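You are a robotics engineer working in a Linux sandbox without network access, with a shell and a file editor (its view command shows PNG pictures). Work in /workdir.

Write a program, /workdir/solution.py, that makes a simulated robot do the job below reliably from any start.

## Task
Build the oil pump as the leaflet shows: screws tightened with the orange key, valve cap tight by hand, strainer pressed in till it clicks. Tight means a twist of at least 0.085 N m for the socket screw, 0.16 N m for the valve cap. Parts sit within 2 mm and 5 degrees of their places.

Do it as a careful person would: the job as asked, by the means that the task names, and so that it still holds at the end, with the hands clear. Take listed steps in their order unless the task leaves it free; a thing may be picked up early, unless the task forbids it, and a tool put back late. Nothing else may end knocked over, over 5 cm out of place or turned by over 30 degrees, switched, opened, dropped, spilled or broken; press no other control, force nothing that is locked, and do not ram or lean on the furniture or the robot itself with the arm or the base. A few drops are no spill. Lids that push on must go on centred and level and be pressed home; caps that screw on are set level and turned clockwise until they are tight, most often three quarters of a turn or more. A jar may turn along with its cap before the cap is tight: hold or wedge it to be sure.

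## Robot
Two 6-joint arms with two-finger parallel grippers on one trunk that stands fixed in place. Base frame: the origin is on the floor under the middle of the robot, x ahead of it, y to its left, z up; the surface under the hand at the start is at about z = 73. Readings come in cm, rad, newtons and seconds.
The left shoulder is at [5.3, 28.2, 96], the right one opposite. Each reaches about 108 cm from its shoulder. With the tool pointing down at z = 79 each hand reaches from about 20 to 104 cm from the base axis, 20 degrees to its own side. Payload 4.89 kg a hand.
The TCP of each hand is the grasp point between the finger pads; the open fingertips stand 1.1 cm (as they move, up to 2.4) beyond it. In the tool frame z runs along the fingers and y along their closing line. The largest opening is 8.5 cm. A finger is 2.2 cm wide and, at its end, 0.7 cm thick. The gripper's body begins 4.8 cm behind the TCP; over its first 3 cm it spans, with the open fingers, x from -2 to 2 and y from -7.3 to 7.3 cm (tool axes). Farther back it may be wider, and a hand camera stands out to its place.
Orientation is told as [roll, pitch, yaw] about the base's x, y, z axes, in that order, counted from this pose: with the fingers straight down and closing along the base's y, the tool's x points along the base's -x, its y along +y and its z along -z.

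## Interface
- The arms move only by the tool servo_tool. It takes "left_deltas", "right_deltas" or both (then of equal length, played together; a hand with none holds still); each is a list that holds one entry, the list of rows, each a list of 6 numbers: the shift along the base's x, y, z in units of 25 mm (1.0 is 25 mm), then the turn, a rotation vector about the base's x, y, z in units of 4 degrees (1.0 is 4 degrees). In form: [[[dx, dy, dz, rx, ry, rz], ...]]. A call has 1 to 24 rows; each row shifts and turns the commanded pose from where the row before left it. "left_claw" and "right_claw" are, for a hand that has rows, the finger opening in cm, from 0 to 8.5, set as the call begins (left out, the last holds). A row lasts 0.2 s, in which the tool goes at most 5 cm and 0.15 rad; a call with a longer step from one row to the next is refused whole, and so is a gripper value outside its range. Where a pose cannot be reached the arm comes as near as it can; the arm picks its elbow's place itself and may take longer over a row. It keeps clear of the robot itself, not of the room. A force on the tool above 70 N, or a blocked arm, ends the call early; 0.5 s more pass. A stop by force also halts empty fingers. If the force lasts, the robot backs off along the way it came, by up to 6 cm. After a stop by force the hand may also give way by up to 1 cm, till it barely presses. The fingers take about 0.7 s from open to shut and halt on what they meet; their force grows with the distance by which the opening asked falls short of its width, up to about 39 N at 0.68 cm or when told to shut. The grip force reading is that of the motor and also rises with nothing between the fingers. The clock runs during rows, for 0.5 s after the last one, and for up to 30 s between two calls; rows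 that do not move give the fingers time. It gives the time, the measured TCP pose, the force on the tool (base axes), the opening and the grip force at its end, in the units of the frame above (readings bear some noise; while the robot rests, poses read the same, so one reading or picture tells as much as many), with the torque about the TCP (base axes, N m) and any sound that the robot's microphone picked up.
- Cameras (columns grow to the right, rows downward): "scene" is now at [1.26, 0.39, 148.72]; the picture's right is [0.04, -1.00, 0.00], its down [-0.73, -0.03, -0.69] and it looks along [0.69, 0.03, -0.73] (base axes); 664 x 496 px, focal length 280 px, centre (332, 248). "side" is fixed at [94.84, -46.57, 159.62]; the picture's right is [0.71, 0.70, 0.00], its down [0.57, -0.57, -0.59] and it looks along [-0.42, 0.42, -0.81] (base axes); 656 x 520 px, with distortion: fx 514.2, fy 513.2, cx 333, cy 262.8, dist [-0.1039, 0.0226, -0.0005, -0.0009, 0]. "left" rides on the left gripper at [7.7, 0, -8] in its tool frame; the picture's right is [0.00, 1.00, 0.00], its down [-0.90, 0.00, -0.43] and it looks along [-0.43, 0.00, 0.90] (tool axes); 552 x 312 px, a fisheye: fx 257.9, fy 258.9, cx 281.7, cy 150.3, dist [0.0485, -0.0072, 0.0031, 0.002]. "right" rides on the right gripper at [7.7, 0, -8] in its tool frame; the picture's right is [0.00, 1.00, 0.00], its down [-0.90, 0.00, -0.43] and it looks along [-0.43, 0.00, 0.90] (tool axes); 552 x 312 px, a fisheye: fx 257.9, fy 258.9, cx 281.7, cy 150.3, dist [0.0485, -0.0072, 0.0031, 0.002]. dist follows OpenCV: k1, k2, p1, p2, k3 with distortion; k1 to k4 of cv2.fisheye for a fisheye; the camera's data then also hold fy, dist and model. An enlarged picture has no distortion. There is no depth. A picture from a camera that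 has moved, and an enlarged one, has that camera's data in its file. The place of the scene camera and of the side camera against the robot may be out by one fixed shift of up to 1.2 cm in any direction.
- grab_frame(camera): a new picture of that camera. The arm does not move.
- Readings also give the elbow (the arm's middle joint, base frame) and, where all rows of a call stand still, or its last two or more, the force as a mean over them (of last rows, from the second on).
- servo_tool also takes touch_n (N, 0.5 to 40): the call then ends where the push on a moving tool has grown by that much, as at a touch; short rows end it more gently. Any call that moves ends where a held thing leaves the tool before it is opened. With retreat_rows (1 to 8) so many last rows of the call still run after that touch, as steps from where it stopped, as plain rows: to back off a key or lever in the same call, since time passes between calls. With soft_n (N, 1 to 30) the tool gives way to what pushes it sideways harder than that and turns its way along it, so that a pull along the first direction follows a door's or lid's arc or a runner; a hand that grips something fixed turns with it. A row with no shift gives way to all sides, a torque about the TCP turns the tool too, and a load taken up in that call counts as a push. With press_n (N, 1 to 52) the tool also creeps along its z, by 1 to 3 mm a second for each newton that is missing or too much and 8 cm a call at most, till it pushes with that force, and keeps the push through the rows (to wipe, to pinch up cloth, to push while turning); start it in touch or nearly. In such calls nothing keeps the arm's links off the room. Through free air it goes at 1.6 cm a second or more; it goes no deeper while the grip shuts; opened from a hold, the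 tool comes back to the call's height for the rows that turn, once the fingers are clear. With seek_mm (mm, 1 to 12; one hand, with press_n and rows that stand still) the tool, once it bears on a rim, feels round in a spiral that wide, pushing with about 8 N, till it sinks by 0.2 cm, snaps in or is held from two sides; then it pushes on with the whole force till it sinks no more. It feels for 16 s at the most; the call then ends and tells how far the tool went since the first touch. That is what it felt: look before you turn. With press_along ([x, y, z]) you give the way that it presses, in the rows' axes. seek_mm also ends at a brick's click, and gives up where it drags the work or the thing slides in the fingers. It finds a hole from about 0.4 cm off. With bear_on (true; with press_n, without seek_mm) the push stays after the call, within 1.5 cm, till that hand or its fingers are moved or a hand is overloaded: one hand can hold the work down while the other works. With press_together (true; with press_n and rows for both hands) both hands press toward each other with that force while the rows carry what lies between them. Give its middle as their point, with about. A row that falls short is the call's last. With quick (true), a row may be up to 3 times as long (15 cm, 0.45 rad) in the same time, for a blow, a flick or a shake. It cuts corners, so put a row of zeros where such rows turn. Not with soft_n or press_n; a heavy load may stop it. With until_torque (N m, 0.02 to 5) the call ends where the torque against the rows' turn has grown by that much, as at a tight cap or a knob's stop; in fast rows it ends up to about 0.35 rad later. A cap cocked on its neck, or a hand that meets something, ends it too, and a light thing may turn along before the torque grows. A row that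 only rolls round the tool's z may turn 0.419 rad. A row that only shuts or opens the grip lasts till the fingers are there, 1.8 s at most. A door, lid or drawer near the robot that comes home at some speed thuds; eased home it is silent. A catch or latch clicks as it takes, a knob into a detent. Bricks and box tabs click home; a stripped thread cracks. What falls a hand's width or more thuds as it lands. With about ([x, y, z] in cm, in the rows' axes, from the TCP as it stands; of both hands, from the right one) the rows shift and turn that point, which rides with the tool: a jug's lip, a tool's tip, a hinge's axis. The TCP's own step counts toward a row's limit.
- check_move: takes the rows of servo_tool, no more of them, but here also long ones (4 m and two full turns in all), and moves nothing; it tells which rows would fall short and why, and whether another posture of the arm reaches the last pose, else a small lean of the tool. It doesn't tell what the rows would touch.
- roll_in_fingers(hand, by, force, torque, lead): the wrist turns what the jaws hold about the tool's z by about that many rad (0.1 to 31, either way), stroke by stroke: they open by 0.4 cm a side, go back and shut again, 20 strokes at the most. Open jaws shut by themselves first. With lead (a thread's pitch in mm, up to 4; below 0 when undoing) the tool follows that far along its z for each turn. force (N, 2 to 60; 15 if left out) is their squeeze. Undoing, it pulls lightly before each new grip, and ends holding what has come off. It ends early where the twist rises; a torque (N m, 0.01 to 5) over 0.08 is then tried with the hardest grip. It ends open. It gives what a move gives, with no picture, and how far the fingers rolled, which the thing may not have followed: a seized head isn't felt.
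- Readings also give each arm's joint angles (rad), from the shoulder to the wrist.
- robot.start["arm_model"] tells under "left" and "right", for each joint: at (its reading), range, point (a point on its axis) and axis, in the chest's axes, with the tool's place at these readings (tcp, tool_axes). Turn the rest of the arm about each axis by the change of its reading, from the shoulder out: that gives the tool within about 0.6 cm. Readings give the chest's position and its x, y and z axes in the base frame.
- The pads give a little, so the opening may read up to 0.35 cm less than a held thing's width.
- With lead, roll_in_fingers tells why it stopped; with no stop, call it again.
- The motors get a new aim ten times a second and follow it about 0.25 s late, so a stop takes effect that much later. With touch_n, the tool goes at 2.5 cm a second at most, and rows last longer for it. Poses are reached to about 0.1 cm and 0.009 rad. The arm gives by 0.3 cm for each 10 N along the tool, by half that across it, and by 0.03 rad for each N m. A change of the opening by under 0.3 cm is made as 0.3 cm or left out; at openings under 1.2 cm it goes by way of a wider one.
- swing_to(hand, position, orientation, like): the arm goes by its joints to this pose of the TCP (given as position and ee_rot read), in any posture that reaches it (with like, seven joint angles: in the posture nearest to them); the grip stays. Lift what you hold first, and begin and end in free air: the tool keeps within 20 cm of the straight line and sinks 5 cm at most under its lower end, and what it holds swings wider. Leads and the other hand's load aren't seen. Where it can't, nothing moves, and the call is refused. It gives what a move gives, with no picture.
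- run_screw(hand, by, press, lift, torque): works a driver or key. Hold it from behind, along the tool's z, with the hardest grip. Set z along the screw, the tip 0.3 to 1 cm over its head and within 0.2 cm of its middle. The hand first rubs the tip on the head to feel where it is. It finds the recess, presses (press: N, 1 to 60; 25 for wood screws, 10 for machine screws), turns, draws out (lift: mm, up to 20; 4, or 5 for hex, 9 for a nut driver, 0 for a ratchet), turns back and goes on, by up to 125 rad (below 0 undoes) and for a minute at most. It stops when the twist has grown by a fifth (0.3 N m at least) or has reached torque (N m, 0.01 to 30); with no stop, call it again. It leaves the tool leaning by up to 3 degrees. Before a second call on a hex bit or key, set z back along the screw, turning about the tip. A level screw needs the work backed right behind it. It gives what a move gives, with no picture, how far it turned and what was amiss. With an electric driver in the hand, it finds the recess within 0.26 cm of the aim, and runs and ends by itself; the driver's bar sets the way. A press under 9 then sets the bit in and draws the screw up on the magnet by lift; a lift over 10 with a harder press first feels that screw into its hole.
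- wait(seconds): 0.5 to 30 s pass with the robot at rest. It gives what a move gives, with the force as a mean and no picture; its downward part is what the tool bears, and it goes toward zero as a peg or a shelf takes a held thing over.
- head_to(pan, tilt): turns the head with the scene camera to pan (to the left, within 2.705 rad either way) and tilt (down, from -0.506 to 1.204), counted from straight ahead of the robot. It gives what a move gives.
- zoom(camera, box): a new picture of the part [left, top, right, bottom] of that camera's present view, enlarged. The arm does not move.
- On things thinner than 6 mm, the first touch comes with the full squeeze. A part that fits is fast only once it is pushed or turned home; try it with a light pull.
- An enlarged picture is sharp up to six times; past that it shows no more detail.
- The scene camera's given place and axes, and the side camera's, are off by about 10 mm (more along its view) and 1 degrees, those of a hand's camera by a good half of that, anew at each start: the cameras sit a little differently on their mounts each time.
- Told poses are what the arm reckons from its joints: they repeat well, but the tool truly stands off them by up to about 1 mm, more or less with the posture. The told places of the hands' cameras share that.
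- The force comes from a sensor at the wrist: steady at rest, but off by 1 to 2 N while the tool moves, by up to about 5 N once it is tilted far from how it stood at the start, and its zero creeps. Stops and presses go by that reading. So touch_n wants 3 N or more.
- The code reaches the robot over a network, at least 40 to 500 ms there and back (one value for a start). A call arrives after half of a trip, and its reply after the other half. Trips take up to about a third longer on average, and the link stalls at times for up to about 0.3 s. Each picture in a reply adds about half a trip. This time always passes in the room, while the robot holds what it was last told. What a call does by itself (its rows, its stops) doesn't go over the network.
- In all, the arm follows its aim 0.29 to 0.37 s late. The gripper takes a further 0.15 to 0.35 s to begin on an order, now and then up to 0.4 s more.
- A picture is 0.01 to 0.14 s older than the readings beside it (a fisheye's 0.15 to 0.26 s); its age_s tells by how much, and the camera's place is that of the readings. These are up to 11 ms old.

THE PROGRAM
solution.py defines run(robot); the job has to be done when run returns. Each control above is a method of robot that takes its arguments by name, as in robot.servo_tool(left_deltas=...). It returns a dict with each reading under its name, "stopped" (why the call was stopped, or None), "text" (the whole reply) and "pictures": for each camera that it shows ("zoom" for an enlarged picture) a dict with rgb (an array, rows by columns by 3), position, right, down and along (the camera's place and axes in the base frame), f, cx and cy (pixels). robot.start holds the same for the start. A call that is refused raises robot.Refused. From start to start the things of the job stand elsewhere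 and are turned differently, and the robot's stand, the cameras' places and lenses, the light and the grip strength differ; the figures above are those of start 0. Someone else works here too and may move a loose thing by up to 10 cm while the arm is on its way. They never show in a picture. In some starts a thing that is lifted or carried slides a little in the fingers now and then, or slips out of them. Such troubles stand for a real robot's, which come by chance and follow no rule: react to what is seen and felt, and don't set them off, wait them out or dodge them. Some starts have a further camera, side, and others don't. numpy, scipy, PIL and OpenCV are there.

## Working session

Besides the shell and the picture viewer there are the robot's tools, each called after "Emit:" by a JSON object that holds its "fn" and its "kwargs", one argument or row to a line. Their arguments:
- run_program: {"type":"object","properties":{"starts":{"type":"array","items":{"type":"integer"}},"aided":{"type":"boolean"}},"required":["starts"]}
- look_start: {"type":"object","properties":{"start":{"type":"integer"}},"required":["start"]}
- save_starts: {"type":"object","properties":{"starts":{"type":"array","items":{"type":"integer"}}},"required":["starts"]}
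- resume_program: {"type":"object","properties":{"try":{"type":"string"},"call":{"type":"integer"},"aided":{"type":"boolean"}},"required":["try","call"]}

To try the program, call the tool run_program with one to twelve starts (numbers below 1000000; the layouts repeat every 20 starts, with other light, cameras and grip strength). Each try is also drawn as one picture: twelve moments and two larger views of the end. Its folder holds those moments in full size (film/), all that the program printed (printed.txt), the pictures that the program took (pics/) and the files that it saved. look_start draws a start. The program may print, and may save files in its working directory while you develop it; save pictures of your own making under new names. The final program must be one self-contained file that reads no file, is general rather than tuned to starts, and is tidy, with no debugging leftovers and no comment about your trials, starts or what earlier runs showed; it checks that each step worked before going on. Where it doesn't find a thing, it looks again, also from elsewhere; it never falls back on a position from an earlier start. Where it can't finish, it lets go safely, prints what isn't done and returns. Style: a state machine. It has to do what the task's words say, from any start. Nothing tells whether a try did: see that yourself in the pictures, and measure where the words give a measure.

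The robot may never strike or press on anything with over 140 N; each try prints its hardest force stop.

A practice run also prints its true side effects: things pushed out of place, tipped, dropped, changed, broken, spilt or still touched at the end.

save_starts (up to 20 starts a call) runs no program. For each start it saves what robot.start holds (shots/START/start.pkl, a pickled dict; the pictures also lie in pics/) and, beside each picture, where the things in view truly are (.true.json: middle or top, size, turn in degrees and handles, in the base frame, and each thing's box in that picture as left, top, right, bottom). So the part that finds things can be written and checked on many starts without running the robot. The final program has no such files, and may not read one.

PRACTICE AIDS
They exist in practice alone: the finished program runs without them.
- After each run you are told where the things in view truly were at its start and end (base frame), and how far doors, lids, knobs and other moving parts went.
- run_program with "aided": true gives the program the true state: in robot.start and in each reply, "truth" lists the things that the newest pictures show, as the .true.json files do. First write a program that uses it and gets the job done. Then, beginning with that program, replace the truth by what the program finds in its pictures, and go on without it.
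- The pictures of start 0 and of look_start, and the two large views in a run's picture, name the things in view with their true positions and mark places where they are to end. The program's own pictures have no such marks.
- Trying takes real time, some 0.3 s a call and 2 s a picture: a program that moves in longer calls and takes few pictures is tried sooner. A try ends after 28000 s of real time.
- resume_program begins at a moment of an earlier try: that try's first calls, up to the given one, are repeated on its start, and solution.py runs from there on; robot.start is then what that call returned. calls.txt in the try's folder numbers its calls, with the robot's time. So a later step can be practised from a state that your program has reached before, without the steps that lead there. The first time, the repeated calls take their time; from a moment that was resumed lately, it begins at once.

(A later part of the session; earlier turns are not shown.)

```bash
cd /workdir && cat src/i_hands.py src/j_fitter.py
```

```text
# ------------------------------------------------------------ handling parts

class Hands:
    """Takes, passes, measures and puts down parts."""

    def __init__(self, bench):
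        self.bench = bench

    def meeting_place(self, forward, height):
        """A point over the free strip in front of the boards."""
        x, y, _ = self.bench.middle
        return np.array([max(x - 26 + forward, 40), y / 2, height])

    def close_on(self, arm, grip):
        """Shuts the fingers; the part becomes the arm's load if it is as wide as it should be."""
        width = arm.grip(0)
        least = 0.3 if grip.style is Style.ROUGH else grip.width - 0.3
        if not least < width < grip.width + 0.22:
            arm.grip(max(grip.opening, width + 0.6))
            raise Setback(f'the fingers shut to {width:.2f} cm instead of {grip.width:.2f} cm')
        x, _, z = apply(inv(arm.pose), grip.T[:3, 3])
        arm.load, arm.load_width = grip.body.at(shift(x, 0, z) @ inv(grip.G)), width

    def take(self, arm, grip, views, blockers, wary):
        """Grips a part, after a last look at it."""
        bench, body = self.bench, grip.body
        bench.rest(bench.other(arm))
        bench.travel(arm, grip.T @ shift(z=-STANDOFF), grip.opening)
        view = arm.close_view(body.middle, 1.5 * body.shape.reach)
        turn = 0.04 / body.shape.reach
        body, _ = fit(body, [view, view, *views], 0.18, blockers, give=(0.2, 0.2, 0.01, turn, turn, turn))
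        if wary and fit(body, [view], 0.08, blockers)[1] < 0.2:
            raise Setback('the part is no longer where it was')
        grip = grip._replace(body=body)
        if bench.creep(arm, grip.T @ shift(z=-0.4), 5) > 0.2 or bench.creep(arm, grip.T, 4, 0.1) > 0.35:
            raise Setback('the fingers met something on their way to the part')
        self.close_on(arm, grip)

    def lift(self, arm):
        way = unit(Z - arm.pose[:3, 2])
        if self.bench.creep(arm, moved(arm.pose, (2 + 0.6 * arm.load.shape.reach) * way), 12) > 1:
            raise Setback('the part does not come free')

    def let_go(self, arm, back=4.0):
        """Opens the fingers and draws them off; returns the part as it was left."""
        part, arm.load = arm.held, None
        wanted = max(arm.opening, 0.4)
        play = max((0.6, 1.0, 1.4), key=lambda play: min(self.bench.room(arm, arm.pose, wanted + play), 0.2) + 0.01 * play)
        arm.grip(max(wanted + play, 1.3))
        self.bench.creep(arm, arm.pose @ shift(z=-back), 10)
        return part

    def lay_down(self, arm):
        """Puts the load on a free place of the table; returns it as it lies."""
        bench, part = self.bench, arm.held
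        ring = arc(0, 0, TABLE_TOP + 0.5, 2 + part.shape.reach, 1.0)[0]
        places = [bench.middle + (x, y, 0) for x in (-21, -25) for y in range(-24, 25, 6)]
        places.sort(key=lambda place: np.linalg.norm(place - part.middle) - 4 * min(
            bench.clearance(np.vstack([ring, ring * (0, 0, 1)]) + place * (1, 1, 0), ['table'], 5.0).min(), 5))
        bench.rest(bench.other(arm))
        for place, turn in itertools.product(places[:6], (0, 0.7, -0.7, 1.5, -1.5)):
            T = moved(turned(arm.pose, turn * Z, part.middle), place - part.middle)
            T = moved(T, (TABLE_TOP - bench.lowest(arm, T)) * Z)
            if bench.room(arm, moved(T, 1.5 * Z)) > 1.2:
                bench.travel(arm, moved(T, 1.5 * Z))
                bench.creep(arm, moved(T, -0.6 * Z), 4, 0.2)
                return self.let_go(arm)
        raise Setback('there is no free place to lay the part down')

    def sight_load(self, holder, views, aside):
        """The load in another camera's pictures, however it has slid between the pads; returns (evidence, body)."""
        part, axes = holder.held, holder.pose[:3, :3]
        pads = apply(holder.pose, (fingertip(holder.opening) - 0.5) * Z)
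        tilt = min(0.25, 0.7 / part.shape.reach)
        offsets = (0, -0.5, 0.5)
        guesses = [part.at(moved(turned(part.T, turn * tilt * axes[:, 1], pads), axes @ (x, 0, z)))
                   for x, z, turn in itertools.product(offsets, offsets, (0, -1, 1))]
        guesses += [part.at(turned(part.T, turn * tilt * axes[:, 1], pads)) for turn in (-4, -3, -2, 2, 3, 4)]
        guesses.append(part.at(moved(part.T, axes[:, 2])))
        return best_fit(guesses, views, 0.33, [holder.fingers], give=(0.3, aside, 0.3, 0.01, 0.15, 0.01), axes=axes)

    def measure(self, holder):
        """Shows the load to the other hand's camera from two opposite sides, and notes how it sits."""
        bench, watcher = self.bench, self.bench.other(holder)
        place = self.meeting_place(0, CRUISE + holder.load.shape.middle[2])
        for azimuth, pitch in itertools.product((1.1, 0.8, 1.4, 0.5), (0.65, 0.85)):
            way = bearing(-watcher.sign * azimuth)
            post = bench.facing(watcher, place, 28, frame(way * np.cos(pitch) - Z * np.sin(pitch), -Z))
            shows = [pose(axes, place - axes @ holder.load.middle)
                     for axes in (frame(-Z, sign * np.cross(way, Z)) for sign in (-1, 1))]
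            if (bench.room(watcher, post, alone=True) > 1.5
                    and all(bench.room(holder, T, alone=True) > 1.5 and bench.room_between(holder, T, post) > 2.5 for T in shows)):
                break
        else:
            raise Setback('the hands cannot face each other')
        bench.rest(watcher)
        found = []
        for T in sorted(shows, key=lambda T: -abs(holder.spin(T))):
            bench.travel(holder, T, low=bool(found))
            if not found:
                bench.travel(watcher, post, FULL_OPEN)
            view = watcher.close_view(holder.held.middle, holder.load.shape.reach + 2)
            evidence, part = self.sight_load(holder, [view], 0.02)
            found.append((evidence, part and inv(holder.pose) @ part.T))
        bench.rest(watcher)
        (worse, a), (better, b) = sorted(found, key=lambda pair: pair[0])
        if better < 0.3:
            raise Setback('the part cannot be made out in the hand')
        alike = worse > 0.3 and np.linalg.norm((a - b)[:3, 3]) < 0.6 and turn_between(a, b) < 0.1
        holder.load = holder.load.at(halfway(a, b) if alike else b)

    def receiving_grips(self, taker, giver, kind, part, giver_T):
        """The ways for the other hand to take a held part by its top, as (cost, grip)."""
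        width, tips = kind.top
        across = giver_T[:3, 1] @ part.T[:3, :3]
        square = np.arctan2(across[1], across[0]) if kind.shape.round else np.pi / 2
        quarters = range(0, 4, 1 if kind.shape.round else 2)
        for quarter, (play, cost), short in itertools.product(quarters, ((1.1, 0), (0.6, 0.3)), (0, 0.2)):
            G = pinch(width, (tips + short) * Z, -Z, bearing(square + quarter * np.pi / 2))
            grip = Grip(Style.TOP, part, G, width, width + play, 0)
            if all(self.bench.room(taker, grip.T @ shift(z=-back), grip.opening, alone=True) > 1.5 for back in (0, 10)):
                between = self.bench.room_between(taker, grip.T, giver_T, grip.opening)
                if between > 0.04:
                    yield cost + 3 * short + 0.5 * (quarter % 2) + 0.05 * abs(taker.spin(grip.T)) - 2 * min(between, 0.25), grip

    def meeting_pose(self, giver, kind):
        """The tool pose at which the giver best holds its load out to the other hand."""
        taker, load, plans = self.bench.other(giver), giver.load, []
        for (forward, rise), azimuth, lean, twist in itertools.product(
                ((2, 7), (0, 12), (-4, 17)), (1.57, 1.25, 1.0), (0.8, 0.6, 1.0, 1.2), (0, 0.3, -0.3)):
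            along = bearing(-giver.sign * azimuth, np.pi - lean)
            for camera in (-1, 1):
                axes = frame(along, camera * Z) @ rot(twist * Z)
                T = pose(axes, self.meeting_place(forward, TABLE_TOP + rise) - axes @ load.middle)
                if (axes @ load.axis)[2] > 0.2 and self.bench.room(giver, T, alone=True) > 1.5:
                    effort = 0.03 * rise + abs(twist) + 0.3 * abs(azimuth - 1.57) + abs(lean - 0.8)
                    plans += [(effort + cost, T) for cost, _ in self.receiving_grips(taker, giver, kind, load.at(T @ load.T), T)]
            if len(plans) > 20:
                break
        if not plans:
            raise Setback('the hands cannot meet')
        return min(plans, key=lambda plan: plan[0])[1]

    def hand_over(self, giver, kind):
        """Passes a part, held by its flank, to the other hand, which takes it by its top."""
        bench, taker = self.bench, self.bench.other(giver)

        def best_grip(part):
            options = list(self.receiving_grips(taker, giver, kind, part, giver.pose))
            if not options:
                raise Setback('the part leaves the other hand no room')
            return min(options, key=lambda pair: pair[0])[1]

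        bench.rest(taker)
        bench.travel(giver, self.meeting_pose(giver, kind))
        part, views = giver.held, []
        grip = best_grip(part)
        wide = max(grip.opening, 4)
        for offset in ((-1, -5, -9), (-1, 5, -9), (-7, 0, -10)):
            T = grip.T @ shift(*offset)
            if bench.room(taker, T, wide) > 1:
                bench.travel(taker, T, wide, low=bool(views))
                views.append(taker.close_view(part.middle, 2 + part.shape.reach))
        evidence, part = self.sight_load(giver, views, 0.15) if len(views) > 1 else (0, None)
        if evidence < 0.3:
            raise Setback('the part cannot be made out in the hand')
        giver.load = part.at(inv(giver.pose) @ part.T)
        grip = best_grip(part)
        bench.travel(taker, grip.T @ shift(z=-STANDOFF), grip.opening, low=True)
        views.append(taker.close_view(part.middle, 2 + part.shape.reach))
        part, _ = fit(part, views, 0.1, [giver.fingers], give=(0.2, 0.2, 0.2, 0.01, 0.05, 0.01), axes=giver.pose[:3, :3])
        grip = grip._replace(body=part)
        if bench.creep(taker, grip.T, 4, 0.3) > 0.25:
            raise Setback('the hands met before the part was between the fingers')
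        self.close_on(taker, grip)
        self.let_go(giver, 5.0)
        bench.rest(giver)


# ------------------------------------------------------------- fitting parts

SCREW_TORQUE = 0.16
CAP_TORQUE = 0.24
CAP_PITCH_MM = 1.5


class Way(enum.Enum):
    SLIDE = 'slides home'
    MESH = 'slides home once its teeth mesh'
    DRIVE = 'tightens a screw'
    SCREW_ON = 'is screwed on by hand'
    CLICK = 'is pressed till it clicks'


class Step(collections.namedtuple('Step', 'title kind way base at mouth rest home push')):
    """One step of the leaflet.

    at is the place on the base. The heights over the table are those of the part's lower end: where it
    first meets the base, where it rests when lowered, and where it ends. push is the force that seats it.
    """

    @property
    def turns_freely(self):
        return self.kind.shape.round or self.way is Way.DRIVE


STOW_KEY = Step('key back in its post', KINDS['key'], Way.SLIDE, 'post', (0, 0), 4.9, BOARD_TOP, BOARD_TOP, 0)
STEPS = (
    Step('long gear', KINDS['long gear'], Way.MESH, 'pump', GEAR_SEATS[0], FACE, 2.0, 2.0, 6),
    Step('short gear', KINDS['short gear'], Way.MESH, 'pump', GEAR_SEATS[1], FACE, 2.0, 2.0, 6),
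    *(Step(f'pin {n}', KINDS['pin'], Way.SLIDE, 'pump', at, FACE, 3.6, 3.6, 12) for n, at in enumerate(PIN_HOLES, 1)),
    Step('cover', KINDS['cover'], Way.SLIDE, 'pump', (0, 0), 8.4, FACE, FACE, 12),
    *(Step(f'screw {n}', KINDS['screw'], Way.SLIDE, 'pump', at, 5.4, 4.55, 4.55, 0) for n, at in enumerate(SCREW_HOLES, 1)),
    *(Step(f'screw {n} tight', KINDS['key'], Way.DRIVE, 'pump', at, 6.5, 5.65, 5.65, 10) for n, at in enumerate(SCREW_HOLES, 1)),
    STOW_KEY,
    Step('plunger', KINDS['plunger'], Way.SLIDE, 'pump', VALVE, 6.0, 2.8, 2.8, 0),
    Step('spring', KINDS['spring'], Way.SLIDE, 'pump', VALVE, 7.2, 4.2, 4.2, 0),
    Step('valve cap', KINDS['cap'], Way.SCREW_ON, 'pump', VALVE, 7.4, 5.8, 5.25, 8),
    Step('strainer', KINDS['strainer'], Way.CLICK, 'pump', INLET, 5.6, 5.45, 4.4, 0))


class Fitter:
    """Brings a held part to its place, fits it there and checks it."""

    def __init__(self, bench):
        self.bench, self.link = bench, bench.link
        self.turned = collections.Counter()

    def place(self, step, height, yaw=0.0):
        """The step's part, upright over its place."""
        return Body(step.kind.shape, self.bench.things[step.base].T @ pose(rot(yaw * Z), (*step.at, height)))

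    def offset(self, step, part):
        """Where a part's lower end is, counted from the table under its place."""
        return apply(inv(self.place(step, 0).T), part.T[:3, 3])

    def entered(self, step, part):
        x, y, z = self.offset(step, part)
        return step.way is not Way.DRIVE and np.hypot(x, y) < 0.3 and z < step.mouth - 0.4 and part.axis[2] > 0.99

    def fitted_parts(self):
        return [self.bench.things[name] for name in self.bench.fitted]

    def look_at_base(self, arm, step, blockers):
        """Corrects where the pump or the post stands; returns how well it was seen."""
        base = self.bench.things[step.base]
        view = arm.close_view(base.middle, 9 if step.base == 'pump' else 4)
        seen, agree = fit(base, [view], 0.3, blockers + self.fitted_parts(), give=(0.3, 0.3, 0.01, 1e-4, 1e-4, 0.02))
        if agree > 0.45:
            self.bench.place(step.base, seen)
        return agree

    def look_at_load(self, arm, step):
        """Corrects how the load sits by the hand's own camera; returns by how far, or infinity if it is not there."""
        part, shape = arm.held, arm.load.shape
        view = arm.close_view(part.middle, shape.reach + 1.5)
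        turn = 0.05 / shape.reach
        seen, agree = fit(part, [view], 0.3, give=(0.2, 0.05, 0.08, 0.3 * turn, turn, 0.01), axes=arm.pose[:3, :3],
                          about=(step.kind.top[1] + 0.4) * Z)
        if agree < 0.25:
            return np.inf
        arm.load = seen.at(inv(arm.pose) @ seen.T)
        return float(np.linalg.norm((seen.T - part.T)[:3, 3]))

    def offer(self, arm, step, tolerance):
        """Holds the load just over its place; tells whether it sat in the fingers as it was taken to."""
        bench = self.bench

        def tool(height, yaw):
            return self.place(step, height, yaw).T @ inv(arm.load.T)

        def worth(yaw):
            T = tool(step.rest, yaw)
            return min(bench.room(arm, T, arm.opening + 1, loaded=False, alone=True), 1) - 0.15 * abs(arm.spin(T))

        yaw = max(spread(0, 2 * np.pi, 0.18) if step.turns_freely else [0], key=worth)
        if worth(yaw) == -np.inf and step.kind.twin is not None:
            yaw = np.pi
        bench.rest(bench.other(arm))
        bench.travel(arm, tool(max(step.mouth + 1.5, CRUISE - TABLE_TOP + 0.5), yaw))
        for height in (step.mouth + 0.7, step.mouth + 0.5):
            if self.look_at_base(arm, step, [arm.held]) <= 0.45 and step.base == 'pump':
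                raise PumpMoved('the pump is not where it was')
            if self.look_at_load(arm, step) > tolerance:
                return False
            if bench.creep(arm, tool(height, yaw), 5) > 0.3:
                raise Setback('the part met something over its place')
        return True

    def push(self, arm, force, rows=3):
        self.link.play({arm: []}, rest=rows, press_n=force)

    def seek(self, arm):
        self.link.play({arm: []}, rest=3, press_n=8, seek_mm=3)

    def twist(self, arm, by):
        self.link.play({arm: arm.between(arm.pose, arm.pose @ pose(rot(by * Z)), turn=0.04)}, rest=2, press_n=4)

    def hop(self, arm, by):
        self.bench.creep(arm, moved(arm.pose, 0.35 * Z), 10)
        self.bench.creep(arm, arm.pose @ pose(rot(by * Z)), 10)

    def lower(self, arm, step):
        """Lowers the load till it rests in its place, feeling for the way in where it catches."""
        remedies = [self.seek, self.seek]
        if step.way is Way.MESH:
            twists = [functools.partial(self.twist, by=by) for by in (0.33, -0.66)]
            remedies = [*twists, self.seek, *[functools.partial(self.hop, by=0.13)] * 5]
        for remedy in [*remedies, None]:
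            above = self.offset(step, arm.held)[2] - step.rest
            self.bench.creep(arm, moved(arm.pose, -max(above + 0.25, 0.1) * Z), 4, 0.2)
            if self.offset(step, arm.held)[2] < step.rest + 0.35:
                break
            if remedy is None:
                raise Setback('the part does not go in')
            remedy(arm)
        if step.push:
            self.push(arm, step.push)

    def drive(self, arm, step):
        """Turns a screw for a while and draws the key out; tells whether the screw is tight."""
        reply = self.link.call('run_screw', hand=arm.side, by=45, press=step.push, lift=5, torque=SCREW_TORQUE)
        self.turned[step] += reply.get('turned', 0)
        stopped, depth = reply['stopped'] or '', self.offset(step, arm.held)[2]
        if self.bench.creep(arm, arm.pose @ shift(z=-1.6), 10, 0.3) > 0.5:
            raise Setback('the key sticks in the screw')
        if ('twist' in stopped or 'torque' in stopped) and (self.turned[step] > 24 or depth < step.home + 0.2):
            return True
        if stopped or reply.get('turned', 0) < 2:
            raise Setback(f'the screw did not turn on: {stopped}')
        return False

    def screw_on(self, arm, step):
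        """Turns the cap till it is tight; one that binds early is undone again."""
        def roll(by):
            return self.link.call('roll_in_fingers', hand=arm.side, by=by, force=15, torque=CAP_TORQUE,
                                  lead=np.sign(by) * CAP_PITCH_MM)

        for _ in range(4):
            reply = roll(16)
            self.turned[step] += reply.get('fingers rolled', 0)
            if reply['stopped']:
                break
        if 'twist' not in (reply['stopped'] or ''):
            raise Setback('the cap does not get tight')
        if self.turned[step] < 10:
            roll(-self.turned.pop(step) - 4)
            raise Setback('the cap binds on its thread')

    def press_in(self, arm, clicks):
        """Pushes ever harder till one more click is heard than so many; tells whether it was."""
        for force in (12, 19, 25):
            if self.link.clicks == clicks:
                self.push(arm, force, 5)
        return self.link.clicks > clicks

    def press_on(self, arm, step, clicks):
        """Pushes on the part's top with shut fingers."""
        top = apply(self.place(step, step.rest).T, step.kind.shape.high[2] * Z)
        T = pose(arm.pose[:3, :3], top + fingertip(0) * Z)
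        self.bench.creep(arm, moved(T, 1.5 * Z), 5)
        arm.grip(0)
        self.bench.creep(arm, moved(T, -1.5 * Z), 4, 0.2)
        for force in (25, 33, 42):
            if self.link.clicks == clicks:
                self.push(arm, force, 5)
        self.bench.creep(arm, moved(T, 4 * Z), 40)
        arm.grip(FULL_OPEN)
        return self.link.clicks > clicks

    def inspect(self, step, views):
        """The part as the pictures show it at or over its place; returns (evidence, body)."""
        guesses = [self.place(step, step.home + rise) for rise in (0, 0.5, 1.0, 1.6)]
        blockers = [self.bench.things[step.base], *self.fitted_parts()]
        return best_fit(guesses, views, 0.25, blockers, give=(0.05, 0.05, 0.3, 0.02, 0.02, 0.02))

    def at_home(self, step, part):
        x, y, z = self.offset(step, part)
        return np.hypot(x, y) < 0.25 and abs(z - step.home) < 0.3
```

```bash
cd /workdir && cat src/k_job.py
```

```text
# ------------------------------------------------------------- state machine

MOST_SETBACKS = 9
MOST_STATES = 90


class State(enum.Enum):
    CALIBRATE = enum.auto()
    SURVEY = enum.auto()
    BEGIN_STEP = enum.auto()
    FIND = enum.auto()
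    PICK = enum.auto()
    LAY_DOWN = enum.auto()
    HAND_OVER = enum.auto()
    MEASURE = enum.auto()
    FIND_PUMP = enum.auto()
    OFFER = enum.auto()
    FIT = enum.auto()
    CHECK = enum.auto()
    RECOVER = enum.auto()
    PARK = enum.auto()
    DONE = enum.auto()


class Job:
    """The state machine: each state is a method of its name, which returns the next state."""

    def __init__(self, robot):
        self.bench = Bench(robot)
        self.finder, self.hands, self.fitter = Finder(self.bench), Hands(self.bench), Fitter(self.bench)
        self.todo, self.undone = collections.deque(STEPS), []
        self.step = None
        self.setbacks, self.states = collections.Counter(), collections.Counter()
        self.whole_views = []
        self.sighting = None
        self.tried = []
        self.style = Style.TOP
        self.arm = self.bench.left
        self.measured = False
        self.felt_home = False
        self.regrips = 0
        self.post_seen = False

    def run(self):
        state = State.CALIBRATE
        while state is not State.DONE:
            self.states[self.step] += 1
            try:
                if self.states[self.step] > MOST_STATES and state is not State.PARK:
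                    state = self.give_up('it makes no headway')
                else:
                    state = getattr(self, state.name.lower())()
            except Exception as trouble:  # whatever goes wrong, the hands have to end safely
                state = self.after(trouble)

    def after(self, trouble):
        """The state that follows a setback."""
        print(f'{self.step.title if self.step else "looking round"}: {trouble}')
        self.setbacks[self.step] += 5 if isinstance(trouble, NotFound) else 1
        if self.setbacks[self.step] > MOST_SETBACKS:
            return self.give_up(trouble)
        if isinstance(trouble, PumpMoved):
            return State.FIND_PUMP
        return State.RECOVER if self.step else State.CALIBRATE

    def give_up(self, reason):
        """Drops the remaining steps, but for putting back the key if it is in hand."""
        print(f'Giving up: {reason}')
        self.undone += [step for step in self.todo if step not in self.undone]
        self.todo.clear()
        if self.arm.load and self.step.way is Way.DRIVE:
            self.undone = [step for step in self.undone if step is not STOW_KEY]
            self.todo.append(STOW_KEY)
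            self.step = STOW_KEY
            return State.RECOVER
        return State.PARK

    def end_step(self):
        self.todo.popleft()
        self.tried.clear()
        return State.BEGIN_STEP

    # ---- states

    def calibrate(self):
        bench = self.bench
        bench.things.clear()
        views = bench.overview(back=3 * (self.setbacks[None] % 3))
        bench.place('pump', bench.spot_pump(views))
        bench.chart(views)
        self.whole_views = [view.corrected(bench.calibrate(arm)) for arm, view in zip(bench.arms, views)]
        bench.chart(self.whole_views)
        return State.SURVEY

    def survey(self):
        bench, finder = self.bench, self.finder
        boards = {'cover board': ('cover', 'pin', 'screw'),
                  'gear board': ('long gear', 'short gear', 'plunger', 'spring', 'cap', 'strainer')}
        close = {}
        for arm, board in zip((bench.right, bench.left), boards):
            wide, close[board] = bench.survey(arm, bench.things[board].middle)
            self.whole_views += wide
        bench.chart(self.whole_views)
        self.whole_views = []
        for board in boards:
            bench.refine_board(board, close[board])
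        finder.loose.clear()
        finder.note(KINDS['key'], self.fitter.place(STOW_KEY, STOW_KEY.home))
        for board, names in boards.items():
            finder.take_stock(close.pop(board), names)
        return State.BEGIN_STEP

    def begin_step(self):
        if not self.todo:
            return State.PARK
        self.step = self.todo[0]
        self.measured = False
        if not self.arm.load:
            return State.FIND
        return State.MEASURE if self.step.way is Way.DRIVE else State.OFFER

    def find(self):
        self.sighting = None
        self.sighting = self.finder.find(self.step.kind)
        part = self.bench.things[self.sighting.name]
        if part.shape is KEY and not self.post_seen and part.axis[2] > 0.99:
            self.bench.place('post', Body(KEY_POST, pose(rot(heading(part.T) * Z), (*part.T[:2, 3], TABLE_TOP))))
            self.post_seen = True
        return State.PICK

    def choose_grip(self):
        """The arm and grip for the sighted part; after several misses it is first moved to a free place."""
        bench, step, (name, _, _, clutter) = self.bench, self.step, self.sighting
        styles = [Style.TOP, Style.FLANK, Style.ROUGH]
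        if len(self.tried) % 4 == 3:
            styles = [Style.TOP, Style.ROUGH, Style.FLANK]
        for style in styles:
            fixed = style is Style.TOP and step.kind.shape is COVER
            destination = self.fitter.place(step, step.home).T if fixed else None
            for arm in bench.arms_for(bench.things[name].middle):
                for grip in ranked_grips(bench, arm, name, step.kind, style, clutter, self.tried)[:120]:
                    for option in sorted((grip, grip.flipped()), key=lambda option: abs(arm.spin(option.T))):
                        if feasible(bench, arm, name, option, destination):
                            return arm, option
        self.finder.postpone(name)
        raise Setback('there is no room to grip the part')

    def pick(self):
        name, _, views, _ = self.sighting
        self.arm, grip = self.choose_grip()
        self.tried.append(grip.T)
        self.hands.take(self.arm, grip, views, self.finder.blockers(grip.body.middle, [name]), wary=len(self.tried) < 4)
        self.finder.forget(name)
        self.sighting, self.style, self.measured = None, grip.style, False
        if grip.style is Style.TOP and self.fitter.entered(self.step, self.arm.held):
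            return State.FIT
        self.hands.lift(self.arm)
        if grip.style is Style.TOP:
            return State.MEASURE if self.step.way is Way.DRIVE else State.OFFER
        return State.HAND_OVER if grip.style is Style.FLANK else State.LAY_DOWN

    def lay_down(self):
        self.finder.note(self.step.kind, self.hands.lay_down(self.arm))
        for name in self.finder.known(self.step.kind)[:-1]:
            self.finder.postpone(name)
        return State.FIND

    def hand_over(self):
        giver, taker = self.arm, self.bench.other(self.arm)
        try:
            self.hands.hand_over(giver, self.step.kind)
        finally:
            if taker.load:
                self.arm, self.style = taker, Style.TOP
        return State.MEASURE if self.step.way is Way.DRIVE else State.OFFER

    def measure(self):
        self.hands.measure(self.arm)
        self.measured = True
        load = self.arm.load
        tilt = angle(load.axis, -Z)
        if self.step.way is Way.DRIVE and (tilt > 0.035 or np.hypot(*load.T[:2, 3]) > 0.3) and self.regrips < 6:
            self.regrips += 1
            self.todo.appendleft(STOW_KEY)
            self.step = STOW_KEY
        return State.LAY_DOWN if tilt > 0.45 else State.OFFER

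    def find_pump(self):
        self.bench.find_pump(self.bench.other(self.arm))
        return State.OFFER if self.arm.load else State.FIND

    def offer(self):
        measured, self.measured = self.measured, False
        if self.fitter.offer(self.arm, self.step, np.inf if measured else 0.16):
            return State.FIT
        return State.MEASURE

    def fit(self):
        arm, step, fitter = self.arm, self.step, self.fitter
        if step.way is Way.DRIVE:
            return self.end_step() if fitter.drive(arm, step) else State.OFFER
        clicks = self.bench.link.clicks
        fitter.lower(arm, step)
        if step.way is Way.SCREW_ON:
            fitter.screw_on(arm, step)
        clicked = step.way is not Way.CLICK or fitter.press_in(arm, clicks)
        self.hands.let_go(arm)
        self.felt_home = clicked or fitter.press_on(arm, step, clicks)
        if not self.felt_home:
            self.finder.note(step.kind, fitter.place(step, step.home + 0.3))
            raise Setback('no click was heard')
        return State.CHECK

    def check(self):
        """Looks whether the part is home: with one picture, and in doubt from three sides."""
        arm, step, fitter = self.arm, self.step, self.fitter
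        felt_home, self.felt_home = self.felt_home, False
        home = fitter.place(step, step.home)
        evidence, part = 0.0, None
        if felt_home:
            fitter.look_at_base(arm, step, [home])
            top = apply(home.T, 0.8 * home.shape.high[2] * Z)
            evidence, part = fitter.inspect(step, [arm.close_view(top, home.shape.reach + 1.5)])
        if evidence < 0.4 or not fitter.at_home(step, part):
            evidence, part = fitter.inspect(step, self.bench.close_looks(arm, home, home.shape.reach + 3))
        seen = evidence > (0.2 if felt_home else 0.55)
        if seen and fitter.at_home(step, part) and (felt_home or step.way in (Way.SLIDE, Way.MESH)):
            if step is STOW_KEY:
                self.finder.note(step.kind, home)
            else:
                self.bench.fitted[step.title] = home.at(inv(self.bench.things['pump'].T) @ home.T)
                self.bench.place('pump', self.bench.things['pump'])
            return self.end_step()
        if seen:
            self.finder.note(step.kind, part)
        self.finder.last_places[step.kind] = home.middle
        raise Setback('the part is not at its place')

    def recover(self):
        """Frees the hands, finds out whether the part is still held, and goes on from there."""
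        bench, arm, step = self.bench, self.arm, self.step
        bench.link.call('wait', seconds=1)
        left_at = None
        for hand in bench.arms:
            if hand.load and (hand is not arm or not hand.holds):
                left_at, hand.load = hand.held, None
                hand.grip(max(hand.opening, 1.5))
        for hand in (bench.other(arm), arm):
            if bench.room(hand, hand.pose) < 1.5 and bench.creep(hand, hand.pose @ shift(z=-3), 12) > 2 and hand.load:
                left_at = self.hands.let_go(hand)
        if left_at:
            self.finder.last_places[step.kind] = left_at.middle
            over_place = np.hypot(*self.fitter.offset(step, left_at)[:2]) < 1.5
            return State.CHECK if over_place and step.way is not Way.DRIVE else State.FIND
        if not arm.load:
            return State.FIND
        again = self.setbacks[step] % 3 > 0
        if self.style is Style.TOP:
            return State.MEASURE if again or arm.load.shape is KEY else State.LAY_DOWN
        return State.HAND_OVER if self.style is Style.FLANK and again else State.LAY_DOWN

    def park(self):
        """Puts down what is still held, takes the hands clear and tells what is done."""
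        bench = self.bench
        for arm in sorted(bench.arms, key=lambda arm: bool(arm.load), reverse=True):
                if bench.room(arm, arm.pose) < 1.5:
                    bench.creep(arm, arm.pose @ shift(z=-4), 12)
                if arm.load and arm.holds:
                    self.hands.lay_down(arm)
                if arm.load:
                    bench.creep(arm, moved(arm.pose, (TABLE_TOP - bench.lowest(arm, arm.pose)) * Z), 4)
                    self.hands.let_go(arm, 8.0)
                bench.rest(arm)
        print('Not done: ' + ', '.join(step.title for step in self.undone) if self.undone else 'The pump is built.')
        return State.DONE


def run(robot):
    Job(robot).run()
```

```bash
cd /workdir && cat src/c_vision.py src/d_arm.py
```

```text
# -------------------------------------------------------------------- vision

# Each stuff's log(red / green) and log(blue / green), counted from the mat's, and how widely these scatter.
HUES = {'mat': (0, 0, 0.04, 0.04), 'wood': (0.34, -0.23, 0.06, 0.08), 'shade': (0.46, -0.42, 0.07, 0.09),
        'blue': (-0.06, 0.25, 0.06, 0.07), 'steel': (0.14, 0.06, 0.055, 0.1), 'brass': (0.45, -0.95, 0.16, 0.25),
        'green': (-0.4, -0.22, 0.12, 0.1), 'red': (1.1, -0.08, 0.3, 0.13), 'orange': (0.9, -0.78, 0.1, 0.2),
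        'yellow': (0.27, -1.25, 0.05, 0.25)}


class View:
    """A picture with the pose and lens of its camera; hand is the gripper that may block it."""

    def __init__(self, rgb, T, f, centre, white, fisheye=None, hand=None):
        self.rgb, self.T, self.f, self.centre = rgb, T, f, np.asarray(centre, float)
        self.white, self.fisheye, self.hand = white, fisheye, hand
        self._tones, self._stuffs = None, None

    @property
    def eye(self):
        return self.T[:3, 3]

    @property
    def tones(self):
        """The picture, smoothed, with the shadows lifted."""
        if self._tones is None:
            self._tones = cv2.GaussianBlur(np.sqrt((self.rgb + np.float32(4)) / np.float32(259)), (0, 0), 0.9)
        return self._tones

    def likeness(self, stuff):
        """For each pixel, how likely it shows this stuff."""
        if self._stuffs is None:
            logs = np.log((cv2.GaussianBlur(self.rgb.astype(np.float32), (0, 0), 0.9) + 3) / np.float32(self.white))
            red, green, blue = cv2.split(logs)
            odds = {name: (1 + (((red - green - u) / du) ** 2 + ((blue - green - v) / dv) ** 2) / 6) ** -4 / (du * dv) ** 0.5
                    for name, (u, v, du, dv) in HUES.items()}
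            total = sum(odds.values())
            share = {name: value / total for name, value in odds.items()}
            share['wood'] += share.pop('shade')
            around = ndimage.percentile_filter(cv2.resize(green, (32, 32), interpolation=cv2.INTER_AREA), 60, 13)
            lighter = green - cv2.resize(around, green.shape[::-1])
            dark, bright = np.clip((-lighter - 0.35) / 0.4, 0, 1), np.clip((lighter - 0.25) / 0.3, 0, 1)
            share['black'] = dark * (share['steel'] + share['blue'] + 0.4 * (share['mat'] + share['wood']))
            share['paper'] = share['steel'] * (green > -0.1)
            share['steel'] *= 1 - 0.6 * dark - 0.6 * bright
            share['grey'] = np.minimum(share['steel'] + share['black'], 1)
            self._stuffs = {name: (255 * value).astype(np.uint8) for name, value in share.items()}
        return self._stuffs[stuff] / np.float32(255)

    def silhouette(self, bodies):
        """A mask of the pixels that the bodies cover."""
        mask = np.zeros(self.rgb.shape[:2], np.uint8)
        for body in bodies:
            for solid in body.shape.solids:
                points = apply(body.T, solid.surface(0.3 * np.linalg.norm(solid.high - solid.low)))
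                points = points[apply(inv(self.T), points)[:, 2] > 1]
                if len(points) > 2:
                    corners = np.clip(self.project(points), -4000, 4000).round().astype(np.int32)
                    cv2.fillConvexPoly(mask, cv2.convexHull(corners), 1)
        return mask

    def corrected(self, error):
        """The same picture, with its camera moved by error in the camera's own frame."""
        view = copy.copy(self)
        view.T = self.T @ error
        return view

    def relative_to(self, T):
        """The same picture, with its camera told in the frame T."""
        hand = self.hand and self.hand.at(inv(T) @ self.hand.T)
        return View(self.rgb, inv(T) @ self.T, self.f, self.centre, self.white, self.fisheye, hand)

    def project(self, points):
        c = apply(inv(self.T), points)
        if self.fisheye is None:
            flat = c[..., :2] / np.maximum(c[..., 2:], 1e-3)
        else:
            off = np.maximum(np.hypot(c[..., 0], c[..., 1]), 1e-9)
            a = np.arctan2(off, c[..., 2])
            flat = c[..., :2] * (a * np.polyval([*self.fisheye[::-1], 1], a * a) / off)[..., None]
        return flat * self.f + self.centre - 0.5

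    def within(self, pixels, border=2):
        height, width = self.rgb.shape[:2]
        return ((pixels >= border) & (pixels < (width - 1 - border, height - 1 - border))).all(-1)

    def shows(self, points, blockers=()):
        """Which points lie in the picture with nothing in front of them."""
        seen = self.within(self.project(points))
        for body in [*blockers, *filter(None, [self.hand])]:
            if seen.any():
                seen[seen] = ~body.hides(points[seen], self.eye, 0.03)
        return seen

    def sample(self, image, pixels):
        pixels = np.clip(pixels, -9, 9999).astype(np.float32)
        return cv2.remap(image, pixels[..., 0], pixels[..., 1], cv2.INTER_LINEAR, borderMode=cv2.BORDER_REPLICATE)

    def outline(self, body, blockers=()):
        """The body's visible edge points and tangents, in its own frame."""
        points, tangents = body.shape.outline(apply(inv(body.T), self.eye))
        seen = self.shows(apply(body.T, points), blockers)
        return points[seen], tangents[seen]

    def edge_offsets(self, points, tangents, reach):
        """For edge points of a model: how far (cm) the nearest edge of the picture lies across each.

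        Returns the offsets, a weight for each, and the directions in space that they are measured along.
        """
        rays = points - self.eye
        across = unit(np.cross(tangents, rays))
        pixels = self.project(points)
        along = unit(self.project(points + 0.01 * tangents) - pixels)
        normal = along[:, ::-1] * (1, -1)
        scale = ((self.project(points + 0.01 * across) - pixels) * normal).sum(1) / 0.01
        span = int(np.clip(reach * np.median(np.abs(scale)), 2.5, 60)) + 3
        steps = np.arange(-span, span + 1)
        line = pixels[:, None] + normal[:, None] * steps[:, None]
        before, on, after = (self.sample(self.tones, line + k * along[:, None]) for k in (-1.5, 0, 1.5))
        mean = (before + on + after) / 3
        slope = np.linalg.norm(mean[:, 2:] - mean[:, :-2], axis=2) / 2
        sideways = np.linalg.norm(after - before, axis=2)[:, 2:-2] / 3
        left, mid, right = slope[:, :-2], slope[:, 1:-1], slope[:, 2:]
        quality = (mid >= left) * (mid > right) * (sideways < 0.7 * mid) * mid ** 2 / (mid ** 2 + 0.011 ** 2)
        best = (quality * (1 + 8 * mid) * np.exp(-(steps[2:-2] / (span - 2)) ** 2 * 1.5)).argmax(1)
        left, mid, right, quality = (a[np.arange(len(best)), best] for a in (left, mid, right, quality))
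        found = steps[2:-2][best] + np.clip(0.5 * (left - right) / np.minimum(left - 2 * mid + right, -1e-9), -0.5, 0.5)
        usable = self.within(pixels) & (np.abs(scale) > 1e-3)
        return found / np.where(usable, scale, 1), quality * usable, across


def robust_step(jacobian, offsets, weights, tolerance, stiffness, pull):
    """The least-squares step that heeds only the offsets that agree, held back by a spring."""
    step = np.zeros(jacobian.shape[1])
    for width in (2.0, 1.4, 1.0):
        w = weights / (1 + ((offsets - jacobian @ step) / (width * tolerance)) ** 2) ** 2 / (3 * tolerance) ** 2
        step = np.linalg.solve((jacobian.T * w) @ jacobian + stiffness, (jacobian.T * w) @ offsets + pull)
    return step


def reaches(first, last=0.05):
    """Search widths that narrow from the first to the last."""
    return [*np.geomspace(first, last, int(np.log(max(first / last, 1)) / np.log(1.4)) + 2), last]


def fit(body, views, slack, blockers=(), give=(1, 1, 1, 0.5, 0.5, 0.5), axes=np.eye(3), about=None):
    """Moves a body till its edges lie on those of the pictures; returns it and the share of edges that agree.

    slack is how far it may be off. give tells, for shifts along and turns about the axes, how far the
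    given pose is in doubt.
    """
    about = body.shape.middle if about is None else about
    T, total, outlines = body.T, np.zeros(6), []
    stiffness = np.diag(np.asarray(give, float) ** -2)
    finest = max(0.04, 2.2 * min(np.linalg.norm(v.eye - body.middle) / v.f for v in views))
    agree = 0.0
    for index, reach in enumerate(reaches(max(slack, finest), finest)):
        if index % 3 == 0:
            outlines = [(view, *view.outline(body.at(T), blockers)) for view in views]
        centre, rows = apply(T, about), []
        for view, points, tangents in outlines:
            if len(points):
                points = apply(T, points)
                offsets, weights, across = view.edge_offsets(points, tangents @ T[:3, :3].T, reach)
                rows.append((np.hstack([across @ axes, np.cross(points - centre, across) @ axes]), offsets, weights))
        if not rows:
            return body, 0.0
        jacobian, offsets, weights = joined(rows)
        step = robust_step(jacobian, offsets, weights, 0.4 * reach, stiffness, -stiffness @ total)
        total += step
        T = moved(turned(T, axes @ step[3:], centre), axes @ step[:3])
        agree = float(np.mean(weights * np.exp(-((offsets - jacobian @ step) / (0.7 * reach)) ** 2)))
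    return body.at(T), agree


def calibrate(pump, views, slack, blockers=()):
    """Finds the pump's pose together with the error of the camera's mount; returns both and the agreement."""
    T, error, total = pump.T, np.eye(4), np.zeros(10)
    stiffness = np.diag(np.array([1, 1, 0.15, 0.1, 0.5, 0.5, 0.5, 0.015, 0.015, 0.015]) ** -2.0)
    told, views = views, [view.corrected(error) for view in views]
    outlines = [view.outline(pump, blockers) for view in views]
    for reach in reaches(slack, 0.07) + [0.07] * 2:
        rows = []
        for view, (points, tangents) in zip(views, outlines):
            if not len(points):
                return pump, np.eye(4), 0.0
            points = apply(T, points)
            offsets, weights, across = view.edge_offsets(points, tangents @ T[:3, :3].T, reach)
            rows.append((np.hstack([across, np.cross(points - T[:3, 3], across)[:, 2:], -across @ view.T[:3, :3],
                                    -np.cross(points - view.eye, across) @ view.T[:3, :3]]), offsets, weights))
        jacobian, offsets, weights = joined(rows)
        step = robust_step(jacobian, offsets, weights, 0.4 * reach, stiffness, -stiffness @ total)
        total += step
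        T = moved(turned(T, step[3] * Z, T[:3, 3]), step[:3])
        error = error @ pose(rot(step[7:]), step[4:7])
        for view, first in zip(views, told):
            view.T = first.T @ error
    return pump.at(T), error, float(np.mean(weights * np.exp(-((offsets - jacobian @ step) / 0.05) ** 2)))


# ---------------------------------------------------------------------- arms

HAND_DOWN = np.diag([-1.0, 1.0, -1.0])
FULL_OPEN = 8.5
PAD_HALF_WIDTH = 1.1
SPIN_LIMIT = 2.98
STANDOFF = 3.5


def fingertip(opening):
    """How far the fingertips stand beyond the TCP."""
    return np.sqrt(5.71 ** 2 - (opening / 2 - 0.5) ** 2) - 3.25


def hand_shape(opening, camera=True):
    """The gripper, with or without its camera, in the tool frame."""
    half, tip = opening / 2, fingertip(opening)
    solids = [Post(4.0, -24.0, -7.8), Block((-2.0, 2.0), (-4.2, 4.2), (-7.8, -4.8))]
    solids += [Block((3.5, 9.8), (-2.3, 2.3), (-11.0, -6.6))] * camera
    for inner, outer, wide, z0, z1 in ((0.0, 0.72, PAD_HALF_WIDTH, tip - 3.75, tip),
                                       (0.7, 1.4, 0.8, tip - 3.75, tip - 0.58),
                                       (1.4, 2.0, 0.8, tip - 3.75, tip - 2.4),
                                       (-0.1, 3.3, 1.95, tip - 6.0, tip - 3.7),
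                                       (-1.0, 5.6 - 0.6 * half, 1.95, -9.5, tip - 6.0)):
        for sign in (-1, 1):
            solids.append(Block((-wide, wide), sorted((sign * (half + inner), sign * (half + outer))), (z0, z1)))
    return Shape(solids)


@functools.lru_cache(None)
def finger_ends(opening):
    """A few points on the outer edges of the fingertips."""
    pads = grid(np.linspace(-1, 1, 6) * PAD_HALF_WIDTH, (0, 0.72), [0])
    sides = grid((-PAD_HALF_WIDTH, PAD_HALF_WIDTH), (0, 0.72), (-0.5, -1.0))
    backs = grid(np.linspace(-0.8, 0.8, 4), [1.4], [-0.58])
    points = np.concatenate([p.reshape(-1, 3) for p in (pads, sides, backs)]) + (0, opening / 2, fingertip(opening))
    return np.concatenate([points, points * (1, -1, 1)])


@functools.lru_cache(None)
def hand_balls(opening):
    """Balls (centres, radii) that cover the outside of the hand, finely so at the fingertips."""
    pieces = []
    for solid in hand_shape(opening).solids:
        step, radius = (0.3, 0.0) if solid.low[2] > -3.2 else (0.8, 0.15) if solid.low[2] > -10 else (1.6, 0.6)
        points = solid.surface(step)
        pieces.append((points, np.full(len(points), radius)))
    return joined(pieces)


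class Link:
    """The connection to the robot; keeps the newest readings and counts the clicks heard."""

    def __init__(self, robot):
        self.robot, self.readings, self.clicks = robot, dict(robot.start), 0

    def call(self, control, **arguments):
        try:
            reply = getattr(self.robot, control)(**arguments)
        except self.robot.Refused as refusal:
            raise Setback(f'{control} was refused: {refusal}') from refusal
        self.readings.update(reply)
        sounds = reply['text'].partition('heard:')[2].partition('\n')[0]
        self.clicks += 'snap' in sounds or 'click' in sounds
        return reply

    def play(self, paths, claws=None, rest=0, **options):
        """Leads arms through their lists of tool poses, one pose a row; returns the last reply."""
        rows = {}
        for arm, path in paths.items():
            poses = [arm.pose] + list(path)
            rows[arm] = [[*((b[:3, 3] - a[:3, 3]) / 2.5), *(np.degrees(rotvec(b[:3, :3] @ a[:3, :3].T)) / 4)]
                         for a, b in zip(poses, poses[1:])]
        count = max(map(len, rows.values())) + rest
        for first in range(0, count, 24):
            arguments = dict(options)
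            for arm, steps in rows.items():
                padded = steps + [[0.0] * 6] * (count - len(steps))
                arguments[arm.side + '_deltas'] = [np.array(padded[first:first + 24]).tolist()]
                if first == 0 and (claws or {}).get(arm) is not None:
                    arguments[arm.side + '_claw'] = float(np.clip(claws[arm], 0, FULL_OPEN))
            reply = self.call('servo_tool', **arguments)
            if reply['stopped']:
                break
        return reply


class Arm:
    """One arm: its readings, its kinematics and its camera."""

    def __init__(self, link, side):
        self.link, self.side = link, side
        self.sign = 1 if side == 'left' else -1
        self.mount_error = np.eye(4)
        self.white = np.ones(3)
        self.load, self.load_width = None, 0.0
        lens = link.robot.start['pictures'][side]
        self.told_mount = inv(self.pose) @ pose(frame(lens['along'], lens['right']), lens['position'])
        model = link.readings['arm_model'][side]
        point, across, tool = np.array(model['point']), np.array(model['axis'][1]), np.array(model['tool_axes'])[:, 2]
        flat = point - np.outer((point - point[0]) @ across, across)
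        self.shoulder = point[0] + link.readings['chest position']
        self.upper_arm = np.linalg.norm(flat[3] - flat[1])
        self.forearm = np.linalg.norm(flat[4] - flat[3])
        self.side_offset = (point[5] - point[0]) @ across
        self.hand_length = (model['tcp'] - point[5]) @ tool
        self.wrist_length = np.linalg.norm(model['tcp'] - self.hand_length * tool - point[5])

    def reading(self, name):
        return np.array(self.link.readings[f'{self.side}_{name}'])

    @property
    def pose(self):
        return pose(Rotation.from_euler('xyz', self.reading('ee_rot')).as_matrix() @ HAND_DOWN, self.reading('position'))

    @property
    def opening(self):
        return float(self.reading('width'))

    @property
    def holds(self):
        """Whether the fingers are still shut on the load."""
        return bool(self.load) and abs(self.opening - self.load_width) < 0.3

    @property
    def held(self):
        """The load, where it is in the room."""
        return self.load.at(self.pose @ self.load.T)

    @property
    def fingers(self):
        return Body(hand_shape(self.opening, False), self.pose)

    @property
    def camera(self):
        """The camera's pose in the tool frame."""
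        return self.told_mount @ self.mount_error

    def wrist(self, position, along):
        """The wrist's centre, the normal of the arm's plane and the axis of the middle wrist joint."""
        centre = position - self.hand_length * along
        out = centre - self.shoulder
        pan = np.arctan2(out[1], out[0]) - np.arcsin(np.clip(self.side_offset / np.hypot(*out[:2]), -1, 1))
        across = bearing(pan + np.pi / 2)
        return centre, across, unit(np.cross(along, across))

    def spin(self, T):
        """The angle of the last joint at this tool pose."""
        forward = self.wrist(T[:3, 3], T[:3, 2])[2]
        return float(np.arctan2(T[:3, 1] @ -forward, T[:3, 0] @ -forward))

    def posed(self, position, along=-Z, spin=0.0):
        """The tool pose with the fingers along a direction and the last joint at an angle."""
        position, along = np.asarray(position, float), unit(along)
        return pose(frame(along, -self.wrist(position, along)[2]) @ rot(-spin * Z), position)

    def links(self, T):
        """Balls (centres, radii) that enclose the forearm and wrist, or None where T is out of reach."""
        centre, across, forward = self.wrist(T[:3, 3], T[:3, 2])
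        inner = centre - self.wrist_length * forward
        outer = inner - self.side_offset * across
        span = outer - self.shoulder
        far = np.linalg.norm(span)
        ahead = np.cross(across, Z)
        if (not 22 < far < 0.97 * (self.upper_arm + self.forearm) or span @ ahead < 12 or forward @ ahead < -0.3
                or abs(T[:3, 2] @ across) > 0.93 or abs(self.spin(T)) > SPIN_LIMIT):
            return None
        run = (self.upper_arm ** 2 - self.forearm ** 2 + far ** 2) / (2 * far)
        elbow = self.shoulder + (run * span + np.sqrt(self.upper_arm ** 2 - run ** 2) * np.cross(span, across)) / far
        centres = np.concatenate([np.linspace(elbow, outer, 8), np.linspace(outer, inner, 4)[1:],
                                  np.linspace(inner, centre, 4)[1:], [centre - 2 * T[:3, 2]]])
        return centres, np.full(len(centres), 6.0)

    def between(self, start, goal, stride=4.2, turn=0.135):
        """Tool poses, a row apart, that lead straight from start to goal without overrunning the last joint."""
        spins = self.spin(start), self.spin(goal)
        swing = angle(start[:3, 2], goal[:3, 2]) + abs(spins[1] - spins[0])
        count = int(max(1, np.linalg.norm(goal[:3, 3] - start[:3, 3]) / stride + 0.999, 0.7 * swing / turn))
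        while True:
            path = [self.posed((1 - t) * start[:3, 3] + t * goal[:3, 3], (1 - t) * start[:3, 2] + t * goal[:3, 2],
                               (1 - t) * spins[0] + t * spins[1]) for t in np.arange(1, count + 1) / count]
            largest = max(map(turn_between, [start] + path, path))
            if largest <= turn * 1.05 or count > 90:
                return path
            count = int(count * largest / turn) + 1

    def grip(self, opening, rows=1):
        self.link.play({self: []}, {self: opening}, rest=rows)
        return self.opening

    def picture(self, reply, name):
        picture = reply['pictures'][name]
        told = pose(frame(picture['along'], picture['right']), picture['position'])
        return View(picture['rgb'], told @ self.mount_error, picture['f'], (picture['cx'], picture['cy']),
                    self.white, picture.get('dist'), self.fingers)

    def wide_view(self):
        return self.picture(self.link.call('grab_frame', camera=self.side), self.side)

    def close_view(self, point, radius):
        """An enlarged picture of what lies within the radius of a point."""
        lens = self.link.robot.start['pictures'][self.side]
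        whole = View(lens['rgb'], self.pose @ self.camera, lens['f'], (lens['cx'], lens['cy']), self.white, lens['dist'])
        half = float(np.clip(lens['f'] * radius / np.linalg.norm(point - whole.eye), 46, 150))
        height, width = lens['rgb'].shape[:2]
        u, v = np.clip(whole.project(point), half, (width - half, height - half))
        box = [int(u - half), int(v - half), int(u + half), int(v + half)]
        return self.picture(self.link.call('zoom', camera=self.side, box=box), 'zoom')
```

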